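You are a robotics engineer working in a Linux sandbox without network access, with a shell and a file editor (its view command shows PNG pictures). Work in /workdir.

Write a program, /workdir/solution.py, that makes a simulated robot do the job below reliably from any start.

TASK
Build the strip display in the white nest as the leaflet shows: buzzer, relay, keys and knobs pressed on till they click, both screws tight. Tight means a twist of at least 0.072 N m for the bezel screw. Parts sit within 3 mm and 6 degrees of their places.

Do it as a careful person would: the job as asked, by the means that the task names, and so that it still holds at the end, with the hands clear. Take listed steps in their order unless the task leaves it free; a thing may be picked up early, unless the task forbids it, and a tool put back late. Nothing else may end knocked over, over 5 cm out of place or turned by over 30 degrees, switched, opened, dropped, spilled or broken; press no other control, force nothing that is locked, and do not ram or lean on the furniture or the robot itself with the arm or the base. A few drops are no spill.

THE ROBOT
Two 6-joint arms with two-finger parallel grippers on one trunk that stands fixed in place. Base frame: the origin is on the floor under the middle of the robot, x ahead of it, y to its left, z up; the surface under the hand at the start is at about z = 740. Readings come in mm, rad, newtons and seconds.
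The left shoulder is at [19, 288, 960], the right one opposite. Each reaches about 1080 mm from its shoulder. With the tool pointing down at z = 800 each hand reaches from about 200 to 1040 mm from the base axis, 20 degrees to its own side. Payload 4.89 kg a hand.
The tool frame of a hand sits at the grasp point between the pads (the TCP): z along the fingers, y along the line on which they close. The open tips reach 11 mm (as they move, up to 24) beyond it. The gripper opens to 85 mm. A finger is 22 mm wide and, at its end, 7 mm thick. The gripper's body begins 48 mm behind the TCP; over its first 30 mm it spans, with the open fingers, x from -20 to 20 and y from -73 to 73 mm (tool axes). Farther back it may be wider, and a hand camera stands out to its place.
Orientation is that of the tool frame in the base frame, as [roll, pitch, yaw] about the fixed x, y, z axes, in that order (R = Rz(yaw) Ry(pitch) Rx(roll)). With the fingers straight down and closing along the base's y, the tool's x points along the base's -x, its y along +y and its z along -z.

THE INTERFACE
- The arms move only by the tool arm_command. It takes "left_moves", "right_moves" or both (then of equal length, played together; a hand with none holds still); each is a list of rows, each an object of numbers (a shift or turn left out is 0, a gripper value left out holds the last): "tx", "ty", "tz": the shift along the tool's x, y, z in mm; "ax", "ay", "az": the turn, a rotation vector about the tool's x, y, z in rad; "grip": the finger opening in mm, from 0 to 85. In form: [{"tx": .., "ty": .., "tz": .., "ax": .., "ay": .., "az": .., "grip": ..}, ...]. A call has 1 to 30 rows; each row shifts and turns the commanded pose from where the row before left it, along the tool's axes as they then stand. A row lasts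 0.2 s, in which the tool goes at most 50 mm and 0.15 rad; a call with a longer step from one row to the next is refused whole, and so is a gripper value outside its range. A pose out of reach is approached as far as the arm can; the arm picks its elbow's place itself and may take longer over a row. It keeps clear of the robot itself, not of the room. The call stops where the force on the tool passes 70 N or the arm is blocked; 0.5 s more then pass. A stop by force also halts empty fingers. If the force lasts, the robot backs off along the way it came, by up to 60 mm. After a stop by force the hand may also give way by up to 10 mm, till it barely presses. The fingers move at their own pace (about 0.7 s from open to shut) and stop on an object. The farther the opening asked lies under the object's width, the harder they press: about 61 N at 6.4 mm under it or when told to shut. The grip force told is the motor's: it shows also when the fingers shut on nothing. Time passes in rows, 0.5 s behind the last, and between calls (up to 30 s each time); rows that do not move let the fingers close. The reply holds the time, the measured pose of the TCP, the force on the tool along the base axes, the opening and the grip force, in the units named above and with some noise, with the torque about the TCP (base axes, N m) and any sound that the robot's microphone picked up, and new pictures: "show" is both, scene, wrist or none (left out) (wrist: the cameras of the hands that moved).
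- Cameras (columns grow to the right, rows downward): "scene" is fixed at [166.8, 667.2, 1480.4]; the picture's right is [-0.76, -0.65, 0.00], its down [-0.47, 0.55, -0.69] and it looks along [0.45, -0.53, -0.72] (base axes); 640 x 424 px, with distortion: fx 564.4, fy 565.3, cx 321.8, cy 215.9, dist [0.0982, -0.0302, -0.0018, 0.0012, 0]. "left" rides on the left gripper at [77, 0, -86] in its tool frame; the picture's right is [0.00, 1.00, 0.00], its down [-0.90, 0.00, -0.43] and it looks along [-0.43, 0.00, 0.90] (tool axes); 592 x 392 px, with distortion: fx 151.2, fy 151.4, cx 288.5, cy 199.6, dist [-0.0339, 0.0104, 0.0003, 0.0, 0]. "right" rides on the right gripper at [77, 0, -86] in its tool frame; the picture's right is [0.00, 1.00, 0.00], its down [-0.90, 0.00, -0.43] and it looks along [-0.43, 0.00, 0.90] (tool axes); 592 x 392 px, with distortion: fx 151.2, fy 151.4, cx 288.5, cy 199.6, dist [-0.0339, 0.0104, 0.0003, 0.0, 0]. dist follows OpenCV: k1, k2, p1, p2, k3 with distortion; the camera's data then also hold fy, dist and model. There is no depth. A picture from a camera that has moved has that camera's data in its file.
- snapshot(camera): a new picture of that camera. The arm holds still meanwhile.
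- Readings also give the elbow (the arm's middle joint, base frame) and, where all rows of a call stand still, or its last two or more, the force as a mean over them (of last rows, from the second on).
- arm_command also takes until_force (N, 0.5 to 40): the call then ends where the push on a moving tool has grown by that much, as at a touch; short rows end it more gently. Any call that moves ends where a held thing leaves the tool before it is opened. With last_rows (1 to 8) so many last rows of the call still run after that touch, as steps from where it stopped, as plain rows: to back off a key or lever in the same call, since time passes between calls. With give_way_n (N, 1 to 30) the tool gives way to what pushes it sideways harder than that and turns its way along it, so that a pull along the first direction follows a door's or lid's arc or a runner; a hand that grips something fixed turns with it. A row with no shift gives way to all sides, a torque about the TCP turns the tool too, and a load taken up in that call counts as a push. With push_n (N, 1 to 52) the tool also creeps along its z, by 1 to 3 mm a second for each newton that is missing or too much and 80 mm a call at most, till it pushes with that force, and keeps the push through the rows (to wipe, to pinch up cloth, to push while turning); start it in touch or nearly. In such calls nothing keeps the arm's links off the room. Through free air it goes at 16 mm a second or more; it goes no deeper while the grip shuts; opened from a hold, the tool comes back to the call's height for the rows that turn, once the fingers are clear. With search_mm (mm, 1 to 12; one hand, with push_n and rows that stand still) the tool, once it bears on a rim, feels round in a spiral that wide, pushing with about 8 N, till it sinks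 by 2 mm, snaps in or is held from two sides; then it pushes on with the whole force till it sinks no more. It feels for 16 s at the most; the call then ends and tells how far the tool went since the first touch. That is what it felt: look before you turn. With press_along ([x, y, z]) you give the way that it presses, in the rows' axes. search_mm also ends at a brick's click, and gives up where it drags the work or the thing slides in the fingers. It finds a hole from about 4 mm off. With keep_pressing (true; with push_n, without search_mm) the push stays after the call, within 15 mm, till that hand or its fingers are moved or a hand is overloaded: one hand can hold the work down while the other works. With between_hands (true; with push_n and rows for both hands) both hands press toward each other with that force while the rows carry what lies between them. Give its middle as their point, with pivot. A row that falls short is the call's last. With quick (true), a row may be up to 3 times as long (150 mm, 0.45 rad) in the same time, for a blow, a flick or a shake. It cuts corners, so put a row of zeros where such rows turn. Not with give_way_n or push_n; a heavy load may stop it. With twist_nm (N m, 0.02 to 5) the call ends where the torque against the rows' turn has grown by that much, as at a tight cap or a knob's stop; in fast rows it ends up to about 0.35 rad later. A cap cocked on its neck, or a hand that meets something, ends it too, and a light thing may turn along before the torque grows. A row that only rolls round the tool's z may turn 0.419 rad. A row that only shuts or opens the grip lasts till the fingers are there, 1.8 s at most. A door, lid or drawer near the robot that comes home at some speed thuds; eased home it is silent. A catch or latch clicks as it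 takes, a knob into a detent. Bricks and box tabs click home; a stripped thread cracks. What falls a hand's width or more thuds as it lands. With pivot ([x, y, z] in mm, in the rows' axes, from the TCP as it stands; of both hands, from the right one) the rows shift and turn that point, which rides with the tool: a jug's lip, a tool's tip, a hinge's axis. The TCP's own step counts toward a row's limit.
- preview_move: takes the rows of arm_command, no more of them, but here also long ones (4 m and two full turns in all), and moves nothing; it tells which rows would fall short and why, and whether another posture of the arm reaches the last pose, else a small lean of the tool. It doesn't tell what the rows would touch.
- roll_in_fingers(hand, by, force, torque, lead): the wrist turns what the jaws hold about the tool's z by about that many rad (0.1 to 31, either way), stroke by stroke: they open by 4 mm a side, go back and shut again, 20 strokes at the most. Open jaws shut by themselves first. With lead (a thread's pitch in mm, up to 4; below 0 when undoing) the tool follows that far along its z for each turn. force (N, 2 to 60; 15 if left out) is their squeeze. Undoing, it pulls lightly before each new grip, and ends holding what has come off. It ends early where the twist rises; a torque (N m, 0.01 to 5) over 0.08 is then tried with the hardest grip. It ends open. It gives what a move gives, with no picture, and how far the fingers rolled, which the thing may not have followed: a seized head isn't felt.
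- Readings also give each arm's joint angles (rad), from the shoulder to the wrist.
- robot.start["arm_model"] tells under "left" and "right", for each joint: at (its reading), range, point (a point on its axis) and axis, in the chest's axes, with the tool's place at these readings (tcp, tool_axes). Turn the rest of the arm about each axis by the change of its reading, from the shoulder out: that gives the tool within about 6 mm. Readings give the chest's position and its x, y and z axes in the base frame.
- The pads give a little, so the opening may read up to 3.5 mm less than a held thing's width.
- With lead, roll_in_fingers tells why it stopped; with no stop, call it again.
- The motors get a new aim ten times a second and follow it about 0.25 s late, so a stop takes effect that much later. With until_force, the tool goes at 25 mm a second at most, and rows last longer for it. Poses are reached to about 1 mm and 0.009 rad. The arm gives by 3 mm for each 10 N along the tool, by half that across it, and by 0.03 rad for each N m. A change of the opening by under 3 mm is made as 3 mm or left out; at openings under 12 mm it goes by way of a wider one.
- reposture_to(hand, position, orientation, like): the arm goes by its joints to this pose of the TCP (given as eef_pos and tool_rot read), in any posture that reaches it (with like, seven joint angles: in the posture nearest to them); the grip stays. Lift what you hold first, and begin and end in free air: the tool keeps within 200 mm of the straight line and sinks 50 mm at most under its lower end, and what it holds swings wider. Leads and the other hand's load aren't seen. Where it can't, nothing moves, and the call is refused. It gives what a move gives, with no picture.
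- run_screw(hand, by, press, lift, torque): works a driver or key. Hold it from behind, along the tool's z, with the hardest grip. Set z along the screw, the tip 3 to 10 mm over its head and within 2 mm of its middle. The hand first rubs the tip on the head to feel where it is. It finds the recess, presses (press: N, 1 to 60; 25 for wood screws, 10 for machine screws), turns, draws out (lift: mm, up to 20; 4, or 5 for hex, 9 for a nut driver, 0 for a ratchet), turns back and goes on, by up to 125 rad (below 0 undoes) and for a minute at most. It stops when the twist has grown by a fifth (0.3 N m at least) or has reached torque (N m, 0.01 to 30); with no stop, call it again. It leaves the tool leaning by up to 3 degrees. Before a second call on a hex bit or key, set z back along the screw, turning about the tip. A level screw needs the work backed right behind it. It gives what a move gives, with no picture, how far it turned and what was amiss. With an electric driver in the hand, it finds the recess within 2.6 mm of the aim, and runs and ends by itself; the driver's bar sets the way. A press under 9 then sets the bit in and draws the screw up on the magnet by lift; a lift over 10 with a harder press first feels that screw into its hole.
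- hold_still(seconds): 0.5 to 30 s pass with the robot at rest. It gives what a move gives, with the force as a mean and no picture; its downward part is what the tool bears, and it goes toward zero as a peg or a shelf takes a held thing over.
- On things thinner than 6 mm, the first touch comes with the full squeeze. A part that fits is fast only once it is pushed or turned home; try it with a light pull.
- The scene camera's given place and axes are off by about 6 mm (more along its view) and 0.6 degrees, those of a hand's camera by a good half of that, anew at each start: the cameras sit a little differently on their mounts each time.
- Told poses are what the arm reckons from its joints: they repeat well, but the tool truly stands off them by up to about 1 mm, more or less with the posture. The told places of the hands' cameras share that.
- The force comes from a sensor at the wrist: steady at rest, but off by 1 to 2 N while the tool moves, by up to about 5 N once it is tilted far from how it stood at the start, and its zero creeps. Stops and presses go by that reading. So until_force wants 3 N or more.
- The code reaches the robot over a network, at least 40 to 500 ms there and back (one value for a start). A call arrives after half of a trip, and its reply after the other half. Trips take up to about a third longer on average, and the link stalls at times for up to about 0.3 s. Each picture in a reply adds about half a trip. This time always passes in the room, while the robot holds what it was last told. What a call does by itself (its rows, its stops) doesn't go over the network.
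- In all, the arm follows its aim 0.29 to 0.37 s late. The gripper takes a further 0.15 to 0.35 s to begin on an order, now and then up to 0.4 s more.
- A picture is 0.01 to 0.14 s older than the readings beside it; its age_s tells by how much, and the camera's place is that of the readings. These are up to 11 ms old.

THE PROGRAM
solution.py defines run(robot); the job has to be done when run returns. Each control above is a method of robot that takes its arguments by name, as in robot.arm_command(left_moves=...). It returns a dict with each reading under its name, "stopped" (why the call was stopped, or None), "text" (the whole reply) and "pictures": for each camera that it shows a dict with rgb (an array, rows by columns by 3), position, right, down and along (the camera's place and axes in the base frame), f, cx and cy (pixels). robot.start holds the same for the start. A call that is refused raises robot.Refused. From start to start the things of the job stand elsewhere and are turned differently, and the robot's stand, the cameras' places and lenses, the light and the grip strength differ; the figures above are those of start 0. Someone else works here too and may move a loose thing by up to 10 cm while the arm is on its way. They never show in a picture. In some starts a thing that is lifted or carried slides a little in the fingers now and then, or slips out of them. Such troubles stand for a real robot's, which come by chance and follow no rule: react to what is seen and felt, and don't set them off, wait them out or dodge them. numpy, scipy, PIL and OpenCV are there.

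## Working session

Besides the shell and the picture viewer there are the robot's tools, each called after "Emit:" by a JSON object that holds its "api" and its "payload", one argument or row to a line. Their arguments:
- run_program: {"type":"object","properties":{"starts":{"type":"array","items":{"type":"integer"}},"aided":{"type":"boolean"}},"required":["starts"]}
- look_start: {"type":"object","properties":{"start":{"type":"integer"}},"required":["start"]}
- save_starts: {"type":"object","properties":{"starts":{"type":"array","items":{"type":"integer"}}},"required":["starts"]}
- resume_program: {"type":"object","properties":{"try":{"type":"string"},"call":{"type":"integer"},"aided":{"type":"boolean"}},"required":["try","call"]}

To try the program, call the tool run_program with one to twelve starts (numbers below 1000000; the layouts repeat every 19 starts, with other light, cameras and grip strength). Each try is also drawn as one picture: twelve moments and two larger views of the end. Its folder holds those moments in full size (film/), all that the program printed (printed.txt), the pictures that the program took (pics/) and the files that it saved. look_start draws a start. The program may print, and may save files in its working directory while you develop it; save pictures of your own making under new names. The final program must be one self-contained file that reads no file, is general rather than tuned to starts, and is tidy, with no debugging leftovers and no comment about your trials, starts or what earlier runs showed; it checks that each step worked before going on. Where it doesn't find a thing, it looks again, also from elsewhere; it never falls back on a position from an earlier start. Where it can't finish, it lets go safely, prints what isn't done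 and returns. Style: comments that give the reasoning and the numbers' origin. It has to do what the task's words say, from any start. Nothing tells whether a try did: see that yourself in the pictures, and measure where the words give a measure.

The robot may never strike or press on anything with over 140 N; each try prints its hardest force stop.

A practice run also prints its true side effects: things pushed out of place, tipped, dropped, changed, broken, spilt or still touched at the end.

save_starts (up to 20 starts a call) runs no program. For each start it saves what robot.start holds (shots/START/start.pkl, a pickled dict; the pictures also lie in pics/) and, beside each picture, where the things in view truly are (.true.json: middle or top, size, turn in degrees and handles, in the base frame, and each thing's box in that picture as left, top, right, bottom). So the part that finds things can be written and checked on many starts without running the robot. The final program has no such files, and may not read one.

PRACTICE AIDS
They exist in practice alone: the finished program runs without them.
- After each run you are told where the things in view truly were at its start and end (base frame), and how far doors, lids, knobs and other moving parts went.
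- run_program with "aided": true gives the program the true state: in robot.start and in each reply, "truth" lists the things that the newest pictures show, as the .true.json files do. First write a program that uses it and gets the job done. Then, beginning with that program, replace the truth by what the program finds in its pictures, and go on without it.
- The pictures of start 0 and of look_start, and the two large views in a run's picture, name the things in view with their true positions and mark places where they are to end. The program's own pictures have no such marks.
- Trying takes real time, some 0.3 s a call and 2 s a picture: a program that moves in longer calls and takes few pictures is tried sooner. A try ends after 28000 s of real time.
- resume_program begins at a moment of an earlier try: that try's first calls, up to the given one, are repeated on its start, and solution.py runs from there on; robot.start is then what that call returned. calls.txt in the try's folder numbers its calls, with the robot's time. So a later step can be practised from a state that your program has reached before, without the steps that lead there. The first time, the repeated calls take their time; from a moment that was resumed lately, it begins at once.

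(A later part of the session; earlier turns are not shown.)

```bash
cd /workdir && cat dev/s3_find.py dev/s4_arm.py
```

```text
# ----------------------------------------------------------------------------------------------
# Finding things in pictures
# ----------------------------------------------------------------------------------------------

# The large things, in the order in which they are sought: the height, length and width of the face that
# shows from above, and its tint (the screen's glass mirrors the lamps, so it has none).
LARGE = {
    "nest": (12, 299, 95, WHITE), "block": (70, 190, 70, None), "leaflet": (0, 30, 418, WHITE),
    "bezel": (25, 248, 58, BLACK), "board": (2, 208, 43, GREEN), "housing": (10, 242, 50, GREY),
    "holder": (13, 90, 40, WHITE), "screen": (8, 114, 43, None),
}

# Coloured spots that tell one end of a thing from the other.
MARKS = {
    "nest": [((-128.5, 0, 12), ORANGE)], "housing": [((-127.5, 0, 8), ORANGE)],
    "board": [((50, 12, 5), RED), ((50, -12, 5), BLUE)],
    "block": [((-DRIVER_X, 0, z), RED) for z in (125, 170, 220)] + [((DRIVER_X, 0, z), YELLOW) for z in (125, 180)],
}


def bareness(tint):
    """1 on the bare table, also in a shadow, and 0 on anything else."""
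    return np.exp(-(size(tint[..., 1:]) / 0.14) ** 2 - (np.minimum(tint[..., 0] + 0.3, 0) / 0.3) ** 2)


def likeness(tint, colour):
    return np.exp(-size((tint - colour) / (0.45, 0.25, 0.2)) ** 2)


def shows_colour(tint, colour):
    """1 where the tint has that strong hue, however light or dark; 0 on grey and on other hues."""
    hue, wanted = (tint - GREY)[..., 1:], unit(np.subtract(colour, GREY)[1:])
    return np.clip(hue @ wanted / 0.35 - 0.2, 0, 1) * np.clip((unit(hue) @ wanted - 0.85) / 0.1, 0, 1) * (bareness(tint) < 0.3)


def find_table(views):
    """The table's outline, as half planes (nx, ny, d): nx x + ny y < d on the table."""
    points = grid((620, 0), (450, 700), 3, TABLE)
    tint, seen = plan_view(views, points)
    labels, count = ndimage.label(ndimage.binary_opening(seen & (bareness(tint) > 0.45), iterations=4))
    if not count:
        raise Trouble("the table isn't seen")
    bare = points[labels == np.bincount(labels[labels > 0]).argmax()][:, :2]
    corners = cv2.approxPolyDP(cv2.convexHull(bare.astype(np.float32)), 5, True)[:, 0]
    normals = unit(np.roll(corners, -1, 0) - corners) @ np.array([[0, -1], [1, 0]])
    return np.c_[normals, (normals * corners).sum(1)]


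def inward(outline, points):
    """How far inside the table's outline these points lie."""
    return (outline[:, 2] - np.asarray(points)[..., :2] @ outline[:, :2].T).min(-1)


def best_places(layers, cells, period):
    """The best few (score, row, column, yaw) for a pattern. layers: maps that are to be high, each with the
    function that says where, given points in the pattern's axes. cells: the maps' grid round the origin."""
    best, best_yaw = np.zeros(layers[0][0].shape, np.float32), np.zeros(layers[0][0].shape)
    for yaw in np.arange(0, period, 0.07):
        score, turned = 1, apply(at(yaw=-yaw), cells)[..., :2]
        for values, where in layers:
            mask = where(turned).astype(np.float32)
            score = score * cv2.filter2D(values.astype(np.float32), -1, mask / mask.sum(), borderType=cv2.BORDER_CONSTANT)
        best_yaw[score > best] = yaw
        best = np.maximum(best, score)
    peaks = np.argwhere((best == ndimage.maximum_filter(best, 15)) & (best > max(0.06, 0.6 * best.max())))
    return sorted(((best[i, j], i, j, best_yaw[i, j]) for i, j in peaks), reverse=True)[:3]


def marks_match(thing, views):
    """How well the thing's coloured spots show where they should, from 0 to 1."""
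    spots = [(apply(thing.pose, [point]), colour) for point, colour in MARKS.get(thing.kind, ())]
    found = [shows_colour(view.tint_at(p)[0], colour) for view in views for p, colour in spots if view.shows(p)[0]]
    return np.mean(found) if found else 0.0


def find_large(kind, views, known, outline, middle=(620, 0), half=(420, 680)):
    """The large thing of that kind, standing on the table in that area; None if it isn't there."""
    height, length, width, colour = LARGE[kind]
    points = grid(middle, half, 4, TABLE + height)
    tint, seen = plan_view(views, points, known)
    bare, depth = bareness(tint), inward(outline, points)
    filled = (1 - bare) * (1 if colour is None else 0.3 + 0.7 * likeness(tint, colour))

    def outside(p):     # of the leaflet, only the foot of the face counts
        return (np.abs(p - (length / 2 if kind == "leaflet" else 0, 0)) - (length / 2, width / 2)).max(-1)

    def ring(p):
        return (np.abs(outside(p) - 9) < 5) & (p[..., 0] < (length if kind == "leaflet" else np.inf))

    layers = [(np.where(depth < -10, 0, np.where(seen, filled, 0.2)), lambda p: outside(p) < -1),
              (np.where(seen & (depth > 0), bare, 0.7), ring)]
    if kind == "block":
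        # Only where a driver stands does its colour show at every height.
        levels = [plan_view(views, grid(middle, half, 4, TABLE + z))[0] for z in (125, 155, 185)]
        red, yellow = (np.mean([shows_colour(level, c) for level in levels], 0) for c in (RED, YELLOW))
        layers[1:] = [(red, lambda p: size(p + (DRIVER_X, 0)) < 20), (yellow, lambda p: size(p - (DRIVER_X, 0)) < 15)]
    cells = grid((0, 0), 4 * (math.hypot(length, width) // 8 + 6), 4, 0)
    best, best_score = None, 0.9
    for match, i, j, yaw in best_places(layers, cells, 2 * PI if kind in ("leaflet", "block") else PI):
        near = sorted(views, key=lambda view: size(view.eye[:2] - points[i, j, :2]))[:3]
        for turn in (0, PI) if kind in ("nest", "bezel", "board", "housing") else (0,):
            thing = Thing(kind, at(*points[i, j, :2], TABLE, yaw + turn))
            motion, found = align([thing], near, known, on_plane(6, 0.06), (5, 3, 2, 1.5))
            thing.pose = motion @ thing.pose
            score = match + found.share + 0.5 * marks_match(thing, near)
            if score > best_score and found.count > 30:
                best, best_score = thing, score
    return best


@dataclass
class Spot:
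    """A patch on the table that isn't the table's colour."""
    place: np.ndarray
    yaw: float
    length: float
    width: float
    tint: np.ndarray
    cut: float          # the share of its rim that borders on something hidden

    @property
    def kind(self):
        """What small part it looks like, if any. The limits lie half way between the parts' tints and sizes."""
        light, warm, green = self.tint
        if self.length > 38 or (green > 0.15 and warm < 0.55):
            return None
        if warm < -0.25:
            return "blue key"
        if warm > 0.55:
            return "red key" if green < -0.27 * warm else "relay" if green > 0.1 * warm else "spacer"
        if self.width > 17.5:
            return "knob"
        if light < -0.5 and self.length < min(19.5, 2 * self.width):
            return "buzzer"
        if light > 0.08 and self.width > 9:
            return "white key"
        return "screw" if warm > 0.05 and self.length < 28 else None

    @property
    def strange(self):
        """Too large for a small part, and no shadow."""
        return self.length > 38 and self.width > 14 and size(self.tint[1:]) > 0.15


def find_spots(view, known, outline):
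    """The patches that a picture shows beside the known things, strongest colour first."""
    height = view.eye[2] - TABLE
    step = height / 170                                     # about a pixel
    points = grid(view.eye, 1.2 * height, step, TABLE + 5)  # half way up a small part
    tint, seen = plan_view([view], points)
    seen[seen] = view.shows(view.on_level(points[seen], TABLE), known, 1 + 1.5 * step)
    smooth = cv2.GaussianBlur(tint, (0, 0), 0.8)
    # A thing differs from the table in hue (1 for a grey one), or is darker than any shadow.
    strength = np.maximum(size(smooth[..., 1:]) / GREY[1], -2 * smooth[..., 0] - 0.9)
    bare = ndimage.binary_opening(seen & (strength < 0.3) & (inward(outline, points) > -10), iterations=2)
    if bare.sum() < 100:
        return []
    # The table is convex, so the hull of its bare part leaves out the floor beyond its edge.
    hull = cv2.fillConvexPoly(np.zeros(bare.shape, np.uint8), cv2.convexHull(cv2.findNonZero(bare.astype(np.uint8))), 1)
    free = seen & ndimage.binary_erosion(hull, iterations=1)
    border = ~ndimage.binary_erosion(seen)
    peaks = free & (strength == ndimage.maximum_filter(np.where(free, strength, 0), 5)) & (strength > 0.22)
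    spots = []
    for i, j in sorted(np.argwhere(peaks), key=lambda p: -strength[p[0], p[1]]):
        if not free[i, j]:
            continue
        alike = unit(smooth[..., 1:]) @ unit(smooth[i, j, 1:]) > (0.85 if size(smooth[i, j, 1:]) > 0.45 else -2)
        level = 0.5 * (strength[i, j] if size(smooth[i, j, 1:]) > 0.45 else min(strength[i, j], 0.9))
        labels, _ = ndimage.label(free & alike & (strength > level))
        patch = labels == labels[i, j]
        free &= ~ndimage.binary_dilation(patch, iterations=4)       # colours bleed by a few pixels
        inner = ndimage.distance_transform_edt(patch)
        if patch.sum() * step ** 2 > 20 and inner.max() > 1.2:
            xy = points[patch][:, :2]
            spread, axes = np.linalg.eigh(np.cov(xy.T))
            spots.append(Spot(xy.mean(0), heading(axes[:, 1]), math.sqrt(12 * spread[1]), (2 * inner.max() - 1) * step,
                              tint[inner > 0.5 * inner.max()].mean(0), border[inner == 1].mean()))
    return spots


def place_screw(view, spot, covers, outline):
    """A lying screw's pose near that spot, and how well it fits (0 to 1).

    Its bright steel has no steady edges, so its outline is laid on how much of the table's blue is covered."""
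    points = grid(spot, 22, 0.5, TABLE + 3.8).reshape(-1, 3)
    points = points[view.shows(view.on_level(points, TABLE), covers, 1.5) & (inward(outline, points) > 2)]
    tint, xy = view.tint_at(points), points[:, :2]
    blue = np.exp(tint[:, 0]) * (1 - tint[:, 1] / GREY[1])
    covered = np.clip((0.65 - blue) / 0.4, 0, 1)        # a shadow takes a third of the blue at most
    near = covered * (size(xy - spot[:2]) < 14)
    if near.sum() < 20:
        return at(*spot[:2], TABLE) @ LYING["screw"], 0.0

    def outline_of(values):
        along, across = apply(inv(at(*values[:2], 0, values[2])), points)[:, :2].T
        head, shank = np.maximum(abs(along) - 2.2, abs(across) - 4.4), np.maximum(abs(along + 9) - 9, abs(across) - 2)
        return np.clip(0.5 - np.minimum(head, shank) / 1.2, 0, 1)

    def misfit(values):
        return ((outline_of(values) - covered) ** 2).sum()

    middle = near @ xy / near.sum()
    first = min((np.r_[middle + far * np.array([math.cos(yaw), math.sin(yaw)]), yaw]
                 for yaw in np.arange(0, 2 * PI, 0.2) for far in (2, 5)), key=misfit)
    best = optimize.minimize(misfit, first, method="Nelder-Mead", options={
        "initial_simplex": first + np.vstack([np.zeros(3), np.diag([1, 1, 0.1])]), "xatol": 0.01, "fatol": 0.1}).x
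    model, close = outline_of(best), size(xy - best[:2] + 7 * np.array([math.cos(best[2]), math.sin(best[2])])) < 15
    overlap = np.minimum(model, covered)[close].sum() / np.maximum(model, covered)[close].sum()
    return at(*best[:2], TABLE, best[2]) @ LYING["screw"], overlap


def place_again(thing, view, covers, outline):
    """Lays a thing that rests on the table on a new picture. Gives its pose and how well it fits (0 to 1)."""
    covers = [cover for cover in covers if cover is not thing]
    if thing.kind == "screw":
        return place_screw(view, thing.middle, covers, outline)
    motion, found = align([thing], [view], covers, on_plane(2, 0.1 if thing.radius < 20 else 0.03))
    pose = motion @ thing.pose
    pose[2, 3] = thing.pose[2, 3]
    return pose, found.share * min(1, found.count / 20)


def postures(kind, place, yaw):
    """The ways in which a small part may rest with its middle there, the likelier ones first."""
    yaws = yaw + np.arange(0, PI, PI / 6)
    upright = [at(*place[:2], TABLE, a) for a in (yaws if kind == "relay" else [0])]
    lying = [at(*place[:2], TABLE, a) @ LYING[kind] for a in ([yaw] if kind in (*SWITCHES, "screw") else yaws)]
    return lying if kind == "screw" else lying + upright if kind in SWITCHES else upright + lying


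# ----------------------------------------------------------------------------------------------
# An arm: its joints, its moves, its camera
# ----------------------------------------------------------------------------------------------

# Fingers straight down, closing along y, the camera on the side of -x.
DOWN = pitched(PI)

# The hand camera in the tool's axes as the robot's description gives it; calibration refines it.
TOLD_MOUNT = np.array([[0, -0.9024, -0.431, 76.8], [1, 0, 0, 0], [0, -0.431, 0.9024, -86.3], [0, 0, 0, 1]])
LINK_RADIUS = 66.0      # the arm's links are 58 mm thick at most; the rest is margin


def box_points(low, high, step):
    """Points all over a box's faces."""
    axes = [np.linspace(a, b, 2 + int((b - a) / step - 0.01)) for a, b in zip(low, high)]
    points = np.stack(np.meshgrid(*axes), -1).reshape(-1, 3)
    return points[((points == low) | (points == high)).any(1)]


@cache
def hand_balls(gap):
    """The hand as points and balls (x, y, z, radius) in the tool's axes: fingers, body, camera, flange."""
    points = np.vstack([box_points(box[:3], box[3:], 7 if box[5] > -20 else 14) for box in hand_shape(gap).boxes])
    balls = [(0, 0, -100, 44), (0, 0, -135, 44), (0, 0, -180, 55), (82, 0, -97, 32), (45, 0, -115, 25)]
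    return np.vstack([np.c_[points, np.zeros(len(points))], balls])


def row_between(a, b):
    step = inv(a) @ b
    return dict(zip(("tx", "ty", "tz", "ax", "ay", "az"), map(float, np.r_[step[:3, 3], rotvec(step)])))


def poses_between(a, b, step=45.0, turn=0.14, extra_roll=0.0):
    """Poses on the straight way from a to b. The tool leans over by the shortest way and rolls about its
    own z; extra_roll (a full turn) sends the roll round the other way."""
    z = (inv(a) @ b)[:3, 2]
    lean = unit(np.cross((0, 0, 1), z)) * math.acos(np.clip(z[2], -1, 1))
    roll = rotvec(inv(a @ frame(turn=lean)) @ b)[2] + extra_roll
    shift = b[:3, 3] - a[:3, 3]
    n = max(1, math.ceil(max(size(shift) / step, math.hypot(size(lean), roll) / turn)))
    return [shifted(a @ frame(turn=lean * k / n) @ at(yaw=roll * k / n), shift * k / n) for k in range(1, n + 1)]


class Arm:
    """All poses here are in a frame that both arms share: the told ones less this arm's offset."""

    def __init__(self, robot, side):
        self.robot, self.side = robot, side
        self.mount, self.offset = TOLD_MOUNT.copy(), np.zeros(3)
        self.load = self.hold = None        # the thing in the fingers, and its pose in the tool's axes
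        self.home = at(430, 420 if side == "left" else -420, 1045) @ DOWN
        model = robot.start["arm_model"][side]
        points, pitch, along = np.array(model["point"]), unit(model["axis"][1]), unit(model["tool_axes"][2])
        self.shoulder = points[0] + robot.start["chest position"]
        self.upper, self.fore = size(np.cross(points[3] - points[1], pitch)), size(points[4] - points[3])
        self.wrist = (points[4] - points[5]) @ pitch, size(np.cross(points[5] - model["tcp"], along))
        self.hand_length = (model["tcp"] - points[5]) @ along
        self.aside = (points[5] - points[0]) @ pitch
        self.take(robot.start)
        self.aim = self.pose        # the commanded pose, from which the next row starts

    def posture(self, poses):
        """For an array of tool poses, with the elbow up: whether each is reached with ease, points along the
        links, and the last joint's angle."""
        along = poses[:, :3, 2]
        centre = poses[:, :3, 3] - self.hand_length * along
        x, y = (centre - self.shoulder)[:, :2].T
        swing = np.arctan2(y, x) - np.arcsin(np.clip(self.aside / np.hypot(x, y), -1, 1))
        out, pitch = np.c_[np.cos(swing), np.sin(swing), 0 * x], np.c_[-np.sin(swing), np.cos(swing), 0 * x]
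        tilt = np.cross(along, pitch)
        second = centre - self.wrist[1] * unit(tilt)
        first = second + self.wrist[0] * pitch
        far, high = ((first - self.shoulder) * out).sum(1), first[:, 2] - self.shoulder[2]
        cosine = (far ** 2 + high ** 2 - self.upper ** 2 - self.fore ** 2) / (2 * self.upper * self.fore)
        bend = np.arccos(np.clip(cosine, -1, 1))
        rise = np.arctan2(high, far) - np.arctan2(self.upper * np.sin(bend), self.fore + self.upper * np.cos(bend))
        fore = out * np.cos(rise)[:, None] + np.outer(np.sin(rise), (0, 0, 1))
        links = [centre, second, (first + second) / 2] + [first - k * self.fore * fore for k in np.linspace(0, 1, 8)]
        roll = np.arctan2((np.cross(tilt, poses[:, :3, 0]) * along).sum(1), -(tilt * poses[:, :3, 0]).sum(1))
        # Clear of the stretched and the folded elbow, the straight wrist and the last joint's stops (3.05).
        easy = (bend > 0.25) & (bend < 2.7) & (far > 100) & (size(tilt) > 0.35) & (abs(roll) < 2.95)
        return easy, np.stack(links, 1), roll

    @property
    def pose(self):
        return shifted(self.told, -self.offset)

    def take(self, reply):
        """Keeps what a reply reads for this arm."""
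        self.reply, self.gap = reply, reply[self.side + "_finger_gap"]
        self.force, self.moment = (np.array(reply[self.side + name]) for name in ("_wrist_force", "_moment"))
        self.told = frame(reply[self.side + "_eef_pos"],
                          Rotation.from_euler("xyz", reply[self.side + "_tool_rot"]).as_rotvec())
        picture = reply["pictures"].get(self.side)
        if picture is not None:
            # The picture tells its axes with a digit more than the tool's angles have.
            axes = np.array([picture["right"], picture["down"], picture["along"]], float).T
            self.told[:3, :3] = Rotation.from_matrix(axes @ TOLD_MOUNT[:3, :3].T).as_matrix()
            self.view = View(picture, self, self.told, self.gap)
        if self.load:
            self.load.pose = self.pose @ self.hold

    def follow(self, poses, grip=None, grip_row=0, look=False, **options):
        """Sends the tool through these poses, a row each. Gives whether a touch ended that early."""
        poses = list(poses) + ([poses[-1]] if look else [])     # a picture is up to 0.14 s old: rest a row
        while poses:
            now, poses = poses[:30], poses[30:]
            rows = [row_between(a, b) for a, b in zip([self.aim] + now, now)]
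            if grip is not None and 0 <= grip_row < len(rows):
                rows[grip_row]["grip"] = float(np.clip(grip, 0, 85))
            grip_row -= len(rows)
            show = {"show": "wrist"} if look and not poses else {}
            far = size(now[-1][:3, 3] - self.aim[:3, 3]) > 15
            self.take(self.robot.arm_command(**{self.side + "_moves": rows}, **options, **show))
            self.aim, stop = now[-1].copy(), self.reply["stopped"]
            miss, turn = self.pose[:3, 3] - self.aim[:3, 3], rotvec(self.pose @ inv(self.aim))
            if stop or "push_n" in options or (not options and (size(miss) > 8 or size(turn) > 0.05)):
                self.resume()
                if stop and "left the tool" in stop:
                    raise Trouble("a part has left the fingers")
                if not options:
                    raise Trouble(stop or "the arm fell short of its aim")
                return bool(stop)
            if far and not options:
                # The arm stands within a step of its aim, on either side: lean the book-keeping toward it.
                self.aim[:3, 3] += 0.25 * miss
                self.aim[:3, :3] = (frame(turn=0.25 * turn) @ self.aim)[:3, :3]
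        return False

    def resume(self):
        """After the robot has chosen its own end pose, the next row starts from there."""
        if size(rotvec(self.pose @ inv(self.aim))) > 0.012:
            self.aim = self.pose
        self.aim[:3, 3] = self.pose[:3, 3]

    def move(self, goal, step=45.0, **options):
        return self.follow(poses_between(self.aim, goal, step), **options)

    def rise(self, height, step=45.0, **options):
        return self.move(raised(self.aim, height), step, **options)

    def feel_down(self, depth, force=6.0):
        """Goes down at 6 mm a second, by that much or till it touches. Gives whether it did."""
        before = self.force[2]
        # The sensor's noise sets a stop off below 5 N. A touch in the last rows comes too late to stop them.
        return self.rise(-depth, 1.2, until_force=force) or self.force[2] - before > 3

    def rest(self, rows=1, **options):
        return self.follow([self.aim] * rows, **options)

    def push(self, force, rows=5, **options):
        """Pushes straight down with that force. Gives whether something snapped."""
        self.rest(rows, push_n=force, press_along=[-float(v) for v in self.aim[2, :3]], **options)
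        return any(word in str(self.reply.get("heard", "")) for word in ("snap", "click"))
```

```bash
cd /workdir && cat dev/s5_room.py dev/s6_hands.py
```

```text
# ----------------------------------------------------------------------------------------------
# The room: what stands where, and ways through it
# ----------------------------------------------------------------------------------------------

ROOMY = 30.0        # a clearance counts up to this


class Room:
    def __init__(self, arms):
        self.arms, self.outline = arms, None
        self.large, self.small, self.built = [], [], []     # built: the nest and what is in it

    @property
    def things(self):
        return self.large + self.small + self.built + [arm.load for arm in self.arms if arm.load]

    def get(self, kind):
        return next((thing for thing in self.built + self.large if thing.kind == kind), None)

    def forget(self, thing):
        for group in (self.large, self.small, self.built):
            if thing in group:
                group.remove(thing)

    def add(self, thing):
        """Notes a thing as resting on the table."""
        (self.small if thing.radius < 20 else self.large).append(thing)
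        if thing.kind == "block" and not any(other.kind == "driver" for other in self.things):
            self.large.append(Thing("driver", thing.pose @ at(-DRIVER_X, 0, DRIVER_TIP)))

    def find_large(self, kind, views, **area):
        """Notes a large thing anew from these pictures; gives it, or None where they don't show it."""
        for old in [thing for thing in self.large if thing.kind == kind or (kind, thing.kind) == ("block", "driver")]:
            self.forget(old)
        thing = find_large(kind, views, self.things, self.outline, **area)
        if thing:
            self.add(thing)
        return thing

    def see(self, view):
        """Brings the small things that the picture shows up to date. Gives the places of strange patches."""
        solid = [thing for thing in self.things if thing not in self.small]
        spots = [spot for spot in find_spots(view, solid, self.outline) if view.slant(np.r_[spot.place, TABLE]) < 1.1]
        for thing in list(self.small):
            rim = np.r_[thing.middle[:2], TABLE] + [(9, 0, 0), (-9, 0, 0), (0, 9, 0), (0, -9, 0)]
            # A screw's shank is under two pixels wide from farther than 300 mm.
            plain = (size(thing.middle - view.eye) < (300 if thing.kind == "screw" else 600) and view.slant(rim).max() < 1
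                     and view.shows(rim, [other for other in self.things if other is not thing]).all())
            if plain and not any(size(spot.place - thing.middle[:2]) < 14 for spot in spots):
                self.small.remove(thing)
        fresh = []
        for spot in spots:
            if spot.kind is None or any(size(spot.place - other.middle[:2]) < other.radius + 2 for other in fresh):
                continue
            distance = size(np.r_[spot.place, TABLE] - view.eye) * (3 if spot.cut > 0.1 else 1)
            old = [other for other in self.small if size(spot.place - other.middle[:2]) < 14 and other not in fresh]
            if any(distance > 1.4 * other.seen_from for other in old):
                fresh += old        # a better picture has placed it
                continue
            poses = postures(spot.kind, spot.place, spot.yaw)
            standing = spot.kind in SWITCHES and spot.length < 18
            fresh.append(Thing(spot.kind, poses[-1 if standing else 0], distance))
            self.small = [other for other in self.small if other not in old] + fresh[-1:]
        log("   see", [(s.kind, *s.place.round().tolist(), round(s.length), round(s.width)) for s in spots if s.kind or s.strange])
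        return [spot.place for spot in spots if spot.strange]

    def clearance(self, arm, poses, gap, skip=(), travel=False):
        """For each tool pose, how far hand and arm stay from everything; -1 where the pose is out of reach.

        In travel the load counts too, and the finger tips have to keep off the table like all the rest."""
        poses, balls = np.array(poses), hand_balls(round(gap))
        easy, links, _ = arm.posture(poses)
        least = np.where(easy, ROOMY, -1.0)
        poses, links = poses[easy], links[easy]
        if travel and arm.load:
            points = apply(arm.hold, box_points(*arm.load.shape.bounds, 10))
            balls = np.vstack([balls, np.c_[points, np.zeros(len(points))]])
        centres = np.concatenate([balls[:, :3] @ poses[:, :3, :3].transpose(0, 2, 1) + poses[:, None, :3, 3], links], 1)
        radii = np.r_[balls[:, 3], np.full(links.shape[1], LINK_RADIUS)]
        tips = np.r_[balls[:, 2] > -5, np.zeros(links.shape[1], bool)] & (not travel)
        room = np.where(tips, ROOMY, centres[..., 2] - radii - TABLE - (8 if travel else 0))
        # A wall rises behind the table, and the robot's own plate ends at x = 197, z = 800.
        room = np.minimum(room, self.outline[:, 2][self.outline[:, 0].argmax()] - centres[..., 0] - radii)
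        room = np.minimum(room, np.maximum(centres[..., 0] - 200, centres[..., 2] - 805) - radii)
        other = self.arms[1 - self.arms.index(arm)]
        theirs = np.vstack([other.posture(other.pose[None])[1][0], apply(other.pose, [(0, 0, -40), (40, 0, -130)])])
        big = radii > 0
        room[:, big] = np.minimum(room[:, big], size(centres[:, big, None] - theirs).min(2) - radii[big] - 100)
        for thing in self.large + self.small + self.built:
            if thing in skip:
                continue
            corners = apply(thing.pose, box_points(*thing.shape.bounds, 1000))
            rows = np.flatnonzero(box_distance(poses[:, :3, 3], corners.min(0), corners.max(0))
                                  < (900 if corners[:, 2].max() > TABLE + 60 else 330))
            i, j = np.nonzero(centres[rows, :, 2] - radii < corners[:, 2].max() + ROOMY)
            i = rows[i]
            close = box_distance(centres[i, j], corners.min(0), corners.max(0)) - radii[j] < ROOMY
            i, j = i[close], j[close]
            room[i, j] = np.minimum(room[i, j], thing.distance(centres[i, j]) - radii[j])
        least[easy] = np.minimum(room.min(1, initial=ROOMY), ROOMY)
        return least

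    def route(self, arm, goal, gap, skip=()):
        """The tool poses of a way to the goal, in three legs: up, across as low as is clear, down. Or None."""
        start, gaps = arm.aim, {round(gap), round(arm.gap)}
        for floor in (45, 60, 75, 90, 110, 135, 170, 210, 250, 290, 330):
            first, last = (raised(pose, max(0, TABLE + floor - pose[2, 3])) for pose in (start, goal))
            for extra in (0, 2 * PI, -2 * PI):
                across = np.array([first] + poses_between(first, last, 15, 0.047, extra))
                if (abs(np.diff(arm.posture(across)[2])).max() > 1      # the last joint would pass its stop
                        or any(self.clearance(arm, across, g, skip, True).min() < 12 for g in gaps)):
                    continue
                # The arm follows a third of a second late: a row of rest at a corner keeps it from cutting that.
                up = poses_between(start, first, 30) + [first] if first[2, 3] > start[2, 3] + 1 else []
                down = [last] + poses_between(last, goal, 30) if last[2, 3] > goal[2, 3] else []
                if not down or self.clearance(arm, down, gap, skip).min() > 0:
                    return up, poses_between(first, last, extra_roll=extra), down
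        return None

    def free_spots(self, near, reach):
        """Places on the table with that much room round them, those nearest to a point first."""
        points = grid((600, 0), (400, 480), 20, TABLE + 1).reshape(-1, 3)
        room = inward(self.outline, points)
        for thing in self.large + self.small + self.built:
            # The hand is wider than its fingers, so tall things take more room.
            room = np.minimum(room, thing.distance(points) - (60 if thing.middle[2] > TABLE + 40 else 0))
        points, room = points[room > reach], room[room > reach]
        return points[np.argsort(size(points[:, :2] - near[:2]) - 3 * np.minimum(room, reach + 30))][:, :2]


# ----------------------------------------------------------------------------------------------
# Grips
# ----------------------------------------------------------------------------------------------

# A part that stands on its foot: its width between the pads, how high the finger tips stay above its foot, and
# where along its x it may be gripped. The board is gripped by its metal can.
STANDING = {
    "housing": (50.5, 5, (0, -30, 30)), "board": (16.2, 3.5, (2.9,)), "screen": (43, 2, (0, -25, 25)),
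    "bezel": (58, 10, (0, -50, 50)), "driver": (41, 173, (0,)), "buzzer": (14, 2, (0, -5, 5)),
    "relay": (13, 2, (0, -4, 4)), "spacer": (12, 4, (0, -5, 5)), "knob": (22.6, 3, (0, -5, 5)),
    **{key: (11, 13, (0, -4, 4)) for key in SWITCHES},
}

# A lying part is set upright by a quarter turn of the hand, from this lean one way to the rest of it the other
# way, where the camera still clears the table.
TILT = math.radians(55)


@dataclass
class Grip:
    hold: np.ndarray        # the tool's pose in the part's axes
    width: float
    gap: float              # the opening before and after
    cost: float = 0.0


def pinch(width, low, lean=0.0, shift=0.0):
    """The tool's pose over a spot, closing along y and leaning toward x, with the middle of its tips shifted along
    x and their lowest corner that high. The pads are 21.4 mm wide."""
    return at(shift, 0, low + 10.7 * abs(math.sin(lean))) @ pitched(lean) @ DOWN @ at(z=-tip_length(width) - 0.2)


def turns_of(kind):
    """The turns about its z that leave a standing part the same."""
    steps = {"housing": 1, "board": 1, "bezel": 1, "screen": 2, "relay": 2, "driver": 4}.get(kind, 24)
    return [at(yaw=2 * PI * k / steps) for k in range(steps)]


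def plain_grips(thing, leans=(0,)):
    """Grips from above on a thing as it rests, the better ones first."""
    if thing.upright:
        (width, low, shifts), rest = STANDING[thing.kind], np.eye(4)
        yaws = (0, PI) if len(turns_of(thing.kind)) == 1 else (0,)
    else:
        width, low, shifts, rest, yaws = 2 * thing.shape.bounds[1][1], 1.2, (0, -6, 6), LYING[thing.kind], (0, PI)
    grips = [Grip(inv(rest) @ at(shift, yaw=yaw) @ pinch(width, low, lean), width, width + spare,
                  0.7 * (shift != shifts[0]) + 4 * abs(lean) + 2 * (spare < 10))
             for shift in shifts for yaw in yaws for lean in leans for spare in (10, 5)]
    return sorted(grips, key=lambda grip: grip.cost)


def tilted_grip(kind):
    """The grip on a lying part that leaves its foot free to be put on something. A screw is held by its head."""
    width, length = 2 * SHAPES[kind].bounds[1][1], SHAPES[kind].bounds[1][2]
    shift = -7.1 if kind == "screw" else 0.3 * length - 8.3
    return Grip(inv(LYING[kind]) @ pinch(width, 1, TILT, shift), width, width + 11)


@dataclass
class Plan:
    arm: Arm
    grip: Grip
    start: np.ndarray       # the part's pose, turned so that the grip applies
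    goal: np.ndarray
    cost: float


# ----------------------------------------------------------------------------------------------
# Looking, picking up and setting down
# ----------------------------------------------------------------------------------------------

class Hands:
    """The two arms at work in the room. One works at a time, while the other waits at its home."""

    def __init__(self, robot):
        self.robot = robot
        self.arms = [Arm(robot, "left"), Arm(robot, "right")]
        self.room = Room(self.arms)

    def by_preference(self):
        return sorted(self.arms, key=lambda arm: arm is not self.arm)

    def go(self, arm, goal, gap=None, look=False, skip=()):
        """Takes the tool to the goal by a clear way, and the fingers to that opening on the way."""
        if arm is not self.arm:
            self.go(self.arm, self.arm.home)
            self.arm = arm
        legs = self.room.route(arm, goal, arm.gap if gap is None else gap, skip)
        if legs is None:
            # Round the robot's own trunk or a tall thing, the way leads over the middle of the arm's side.
            via = at(560, arm.home[1, 3] / 2, 1045) @ DOWN
            if size((arm.aim - via)[:3, 3]) < 5:
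                raise Trouble("no clear way")
            first = self.room.route(arm, via, arm.gap, skip)
            if first is None:
                raise Trouble("no clear way")
            arm.follow(sum(first, []))
            return self.go(arm, goal, gap, look, skip)
        up, across, down = legs
        if gap is None or abs(gap - arm.gap) < 2:
            gap = None
        else:
            across += across[-1:] * (6 - len(across))       # the fingers take up to 1.4 s
        return arm.follow(up + across + down, gap, len(up), look)

    def look_at(self, point, height=140.0, arms=None, yaws=None, back=(17, 70), leans=(0,)):
        """A picture of a point, from a camera that stands at least that high over the table, and so far back."""
        for arm in arms or self.by_preference():
            gap, now = arm.gap if arm.load else 85, arm.posture(arm.aim[None])[2]
            turns = heading(-arm.aim[:3, 0]) + np.arange(0, 2 * PI, PI / 6) if yaws is None else yaws
            for lift in (0, 25, 55, 100, 160, 230):
                for far, lean in ((far, lean) for far in back for lean in leans):
                    eyes = [at(*point[:2], TABLE + height + lift, yaw) @ at(-far * (1 + lift / height)) for yaw in turns]
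                    tools = np.array([eye @ pitched(lean) @ DOWN @ at(*-arm.mount[:3, 3]) for eye in eyes])
                    room = self.room.clearance(arm, tools, gap, travel=True)
                    covers = [thing for thing in self.room.large if thing.distance(point[None])[0] > 0]
                    for k in np.argsort(abs(arm.posture(tools)[2] - now)):
                        if room[k] > 10 and in_sight(point[None], eyes[k][:3, 3], covers)[0]:
                            self.go(arm, tools[k], gap, look=True)
                            return arm.view
        raise Trouble("a place can't be looked at")

    def notice(self, view):
        """Takes in what a picture shows. A large patch that nothing explains means that a large thing has moved."""
        places = self.room.see(view)
        for thing in [thing for thing in self.room.large if thing.kind in LARGE]:
            if any(thing.distance(np.r_[place, TABLE][None])[0] < 110 for place in places):
                if place_again(thing, view, self.room.things, self.room.outline)[1] < 0.45:
                    self.search(thing.kind, thing.middle)

    def nearest(self, kind, point):
        things = [thing for thing in self.room.small + self.room.large if thing.kind == kind]
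        return min(things, key=lambda thing: size(thing.middle - point), default=None)

    def search(self, kind, last):
        """Looks over the table, from where a thing of that kind was last outward, until one shows."""
        places = grid((560, 0), (200, 460), 200, TABLE).reshape(-1, 3) + (0, 60, 0)
        places = [np.r_[last[:2], TABLE]] + sorted((place for place in places if inward(self.room.outline, place) > -20),
                                                   key=lambda place: size(place - last))
        for height in (380,) if kind in LARGE else (240, 180):
            views = []
            for place in places:
                try:
                    views.append(self.look_at(place, height, back=(50, 120)))
                except Trouble:
                    continue
                if kind in LARGE:
                    thing = self.room.find_large(kind, views, middle=place, half=240)
                else:
                    self.notice(views[-1])
                    thing = self.nearest(kind, last)
                if thing:
                    return thing
        return None

    def find(self, kind, near, arms=None):
        """A thing of that kind on the table, placed by a picture from close above it."""
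        for _ in range(10):
            thing = self.nearest(kind, near) or self.search(kind, near)
            if thing is None:
                break
            near = thing.middle
            view = self.look_at(near, max(140, 2 * (near[2] - TABLE) + 125), arms)
            if kind in LARGE:
                pose, quality = place_again(thing, view, self.room.things, self.room.outline)
                log("  find", kind, (pose - thing.pose)[:2, 3], round(quality, 2))
                if quality < 0.55:
                    self.room.find_large(kind, [view], middle=near, half=130)
                    continue
                thing.pose = pose
                self.notice(view)
                return thing
            self.notice(view)
            thing = self.nearest(kind, near)
            if thing and size(thing.middle - near) < 45 and self.place_small(thing, view):
                return thing
        raise Stuck(f"no {kind} is found on the table")

    def place_small(self, thing, view):
        """Finds how a small part rests. What fits in no way is noted as a mere lump."""
        best, best_quality = None, 0.0
        covers = [other for other in self.room.things if other is not thing]
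        for pose in postures(thing.kind, thing.middle, heading(thing.pose[:3, 0 if thing.upright else 2])):
            pose, quality = place_again(Thing(thing.kind, pose), view, covers, self.room.outline)
            if quality > best_quality + 0.05:
                best, best_quality = pose, quality
            if best_quality > 0.8:
                break
        log("  find", thing.kind, None if best is None else (best[:3, 3], best[:3, 2]), round(best_quality, 2))
        if best_quality > 0.4:
            thing.pose = best
            return True
        self.room.forget(thing)
        self.room.add(Thing("lump", at(*thing.middle[:2], TABLE), 2 * thing.seen_from))
        return False

    def costs(self, arm, grip, poses, thing):
        """What speaks against that grip on a part at each of these poses: the less room, the more."""
        tools = np.array(poses) @ grip.hold
        above = np.array([raised(tool, 45) for tool in tools])
        room = np.min([self.room.clearance(arm, tool, gap, [thing])
                       for tool, gap in ((tools, grip.gap), (tools, grip.width), (above, grip.gap))], 0)
        return np.where(room > 0.8, 10 / np.clip(room, 0.8, 10), np.inf), arm.posture(tools)[2]

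    def choose(self, thing, grips, goals, then=None):
        """The best way to take a thing to one of the goals, where the grip `then` has to suit it too. Or None."""
        starts = [thing.pose @ turn for turn in (turns_of(thing.kind) if thing.upright else [np.eye(4)])]
        best = None
        for arm in self.by_preference():
            now = arm.posture(arm.aim[None])[2]
            later = self.costs(arm, then, goals, thing)[0] - 1 if then else np.zeros(len(goals))
            for grip in grips:
                fixed = grip.cost + 1.5 * (arm is not self.arm)
                if best and fixed + 2 >= best.cost - 0.5:
                    break
                first, first_roll = self.costs(arm, grip, starts, thing)
                if np.isinf(first).all():
                    continue
                last, last_roll = self.costs(arm, grip, goals, thing)
                # Earlier goals are liked a little better, and so are short turns of the wrist.
                cost = (fixed + (first + 0.12 * abs(first_roll - now))[:, None] + last + later
                        + np.linspace(0, 0.2, len(goals)) + 0.12 * abs(first_roll[:, None] - last_roll))
                i, j = np.unravel_index(cost.argmin(), cost.shape)
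                if cost[i, j] < (best.cost if best else np.inf):
                    best = Plan(arm, grip, starts[i], goals[j], cost[i, j])
        log("  plan", thing.kind, best and (best.arm.side, round(best.grip.cost, 1), round(best.cost, 1)))
        return best

    def take(self, thing, plan):
        """Picks a thing up as planned, after a second look from just above it: it may have been moved."""
        arm, grip = plan.arm, plan.grip
        thing.pose = plan.start
        tool = thing.pose @ grip.hold
        self.go(arm, raised(tool, 60 if thing.kind == "driver" else 20), grip.gap, look=True, skip=[thing])
        pose, quality = place_again(thing, arm.view, self.room.things, self.room.outline)
        if thing.kind == "screw":
            pose = thing.pose if size((pose - thing.pose)[:3, 3]) < 3 else pose     # the view from above is the truer
        moved = size((pose @ grip.hold - tool)[:3, 3] if thing.radius > 20 else (pose - thing.pose)[:3, 3])
        log("  take", thing.kind, (pose - thing.pose)[:2, 3], round(quality, 2))
        if moved > 3 or quality < 0.3:
            raise Trouble(f"the {thing.kind} isn't where it was")
        if thing.upright and len(turns_of(thing.kind)) > 4:
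            pose[:3, :3] = thing.pose[:3, :3]       # a round part tells no turn
        thing.pose, tool = pose, pose @ grip.hold
        arm.move(raised(tool, 18), 8)
        tilted = tool[2, 2] > -0.7
        touched = arm.move(raised(tool, 3 * tilted), 2.5, until_force=6)
        if tilted and not touched:
            # A leaning hand's height is known to a millimetre only, and that would become the part's error
            # sideways: the table itself is the measure.
            touched = arm.feel_down(6.5, 5)
            log("  table", arm.pose[2, 3] - tool[2, 3] + 1, touched, arm.force)
            if abs(arm.pose[2, 3] - tool[2, 3] + 1) < 2:
                thing.pose, touched = raised(thing.pose, arm.pose[2, 3] - tool[2, 3] + 1), False
                arm.move(thing.pose @ grip.hold)
        if touched and arm.pose[2, 3] > tool[2, 3] + 1.5:
            raise Trouble(f"the fingers met something beside the {thing.kind}")
        # 6.4 mm under the width gives the full grip; the housing's thin walls get two thirds of it.
        arm.rest(grip=grip.width - (4.5 if thing.kind == "housing" else 7))
        log("  gap", arm.gap, grip.width, arm.force)
        if not -3.5 < arm.gap - grip.width < 2.5:
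            arm.rest(grip=grip.gap)
            raise Trouble(f"the fingers didn't shut on the {thing.kind}")
        hold = inv(arm.pose) @ thing.pose
        hold[1, 3] -= apply(hold, grip.hold[:3, 3])[1]      # the pads draw the part to their middle
        self.room.forget(thing)
        arm.load, arm.hold = thing, hold
        arm.rise(80 if thing.kind == "driver" else 16, 8)

    def release(self, arm, gap):
        """Opens the fingers. Gives what they held."""
        thing, arm.load = arm.load, None
        arm.rest(grip=gap)
        return thing

    def set_down(self, arm, goal, gap):
        """Sets the load down on the table at that pose."""
        self.go(arm, raised(goal @ inv(arm.hold), 10))
        arm.feel_down(14)
        log("  down", arm.load.kind, arm.load.pose[:3, 3] - goal[:3, 3], arm.force)
        if arm.load.pose[2, 3] > goal[2, 3] + 5:
            self.room.add(Thing("lump", at(*goal[:2, 3], TABLE), np.inf))
            raise Trouble("something lies in the way")
        thing = self.release(arm, gap)
        thing.pose, thing.seen_from = goal, np.inf
        self.room.add(thing)
        return thing

    def table_goals(self, thing, upright):
        """Poses at free places on the table for a thing, standing or lying."""
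        near = (thing.middle + self.room.get("nest").middle) / 2
        spots = self.room.free_spots(near, 25 + 0.3 * thing.radius)
        spots = np.vstack([spots[:4], spots[4:100:12]])
        goals = [at(*spot, TABLE, yaw) @ (np.eye(4) if upright else LYING[thing.kind])
                 for spot in spots for yaw in np.arange(0, 2 * PI, PI / 4)]
        foot = box_points(*thing.shape.bounds, 12)
        others = [other for other in self.room.things if other is not thing]
        return [goal for goal in goals if thing.radius < 20 or (
            inward(self.room.outline, apply(goal, foot)).min() > 5
            and all(other.distance(apply(goal, foot)).min() > 10 for other in others))]

    def move_aside(self, thing):
        """Takes a thing that can't be gripped as it should to a place where it can."""
        goals = self.table_goals(thing, thing.upright)
        then = plain_grips(thing)[0] if thing.upright else tilted_grip(thing.kind)
        plan = self.choose(thing, plain_grips(thing, (0, -0.4, 0.4, 0.8)), goals, then) if goals else None
        if plan is None:
            raise Stuck(f"the {thing.kind} can't be gripped where it is")
        self.take(thing, plan)
        return self.set_down(plan.arm, plan.goal, plan.grip.gap)

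    def bore_shade(self, thing):
        """How much darker than its rim the middle of a lying part's foot is: a bore shows dark. None if not seen."""
        radius, yaw = thing.shape.bounds[1][1], heading(thing.pose[:3, 2])
        try:
            view = self.look_at(apply(thing.pose, (0, 0, -3)), 72, yaws=[yaw], back=(58,), leans=(-0.5, 0))
        except Trouble:
            return None
        thing.pose = place_again(thing, view, self.room.things, self.room.outline)[0]
        ring = np.array([(math.cos(a), math.sin(a), 0) for a in np.arange(0, 2 * PI, PI / 6)])
        middle, rim = (view.tint_at(apply(thing.pose, ring * r))[:, 0].mean() for r in (0.8, 0.72 * radius))
        log("  bore", round(rim - middle, 2), view.eye[2] - TABLE)
        return rim - middle

    def stand_up(self, thing):
        """Sets a lying part on its foot, or first moves it to where that can be done. Gives the part."""
        if thing.kind != "spacer":      # a spacer is the same at both ends
            flip = inv(LYING[thing.kind]) @ at(yaw=PI) @ LYING[thing.kind]
            shades = []
            for _ in range(2):
                thing.pose = thing.pose @ flip
                shades.append(self.bore_shade(thing))
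            if shades == [None, None]:
                return self.move_aside(thing)
            other, this = (0.25 if shade is None else shade for shade in shades)
            if other > this:
                thing.pose = thing.pose @ flip
        plan = self.choose(thing, [tilted_grip(thing.kind)], self.table_goals(thing, True))
        if plan is None or inward(self.room.outline, thing.middle) < 20:
            return self.move_aside(thing)
        self.take(thing, plan)
        return self.set_down(plan.arm, plan.goal, plan.grip.gap)

    def fetch(self, kind, goals):
        """Picks up a part of that kind so that it can go to one of the goals. Gives the plan."""
        near, arms = goals[0][:3, 3], None
        for _ in range(8):
            thing = self.find(kind, near, arms)
            near, arms = thing.middle, None
            if not thing.upright and kind != "screw":
                near = self.stand_up(thing).middle
                continue
            plan = self.choose(thing, plain_grips(thing) if thing.upright else [tilted_grip(kind)], goals)
            if plan is None or (kind == "screw" and inward(self.room.outline, thing.middle) < 20):
                near = self.move_aside(thing).middle
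            elif plan.arm is not self.arm:
                arms = [plan.arm, self.arm]       # each arm places a thing best by its own camera
            else:
                self.take(thing, plan)
                return plan
        raise Trouble(f"the {kind} didn't come to lie as it should")
```

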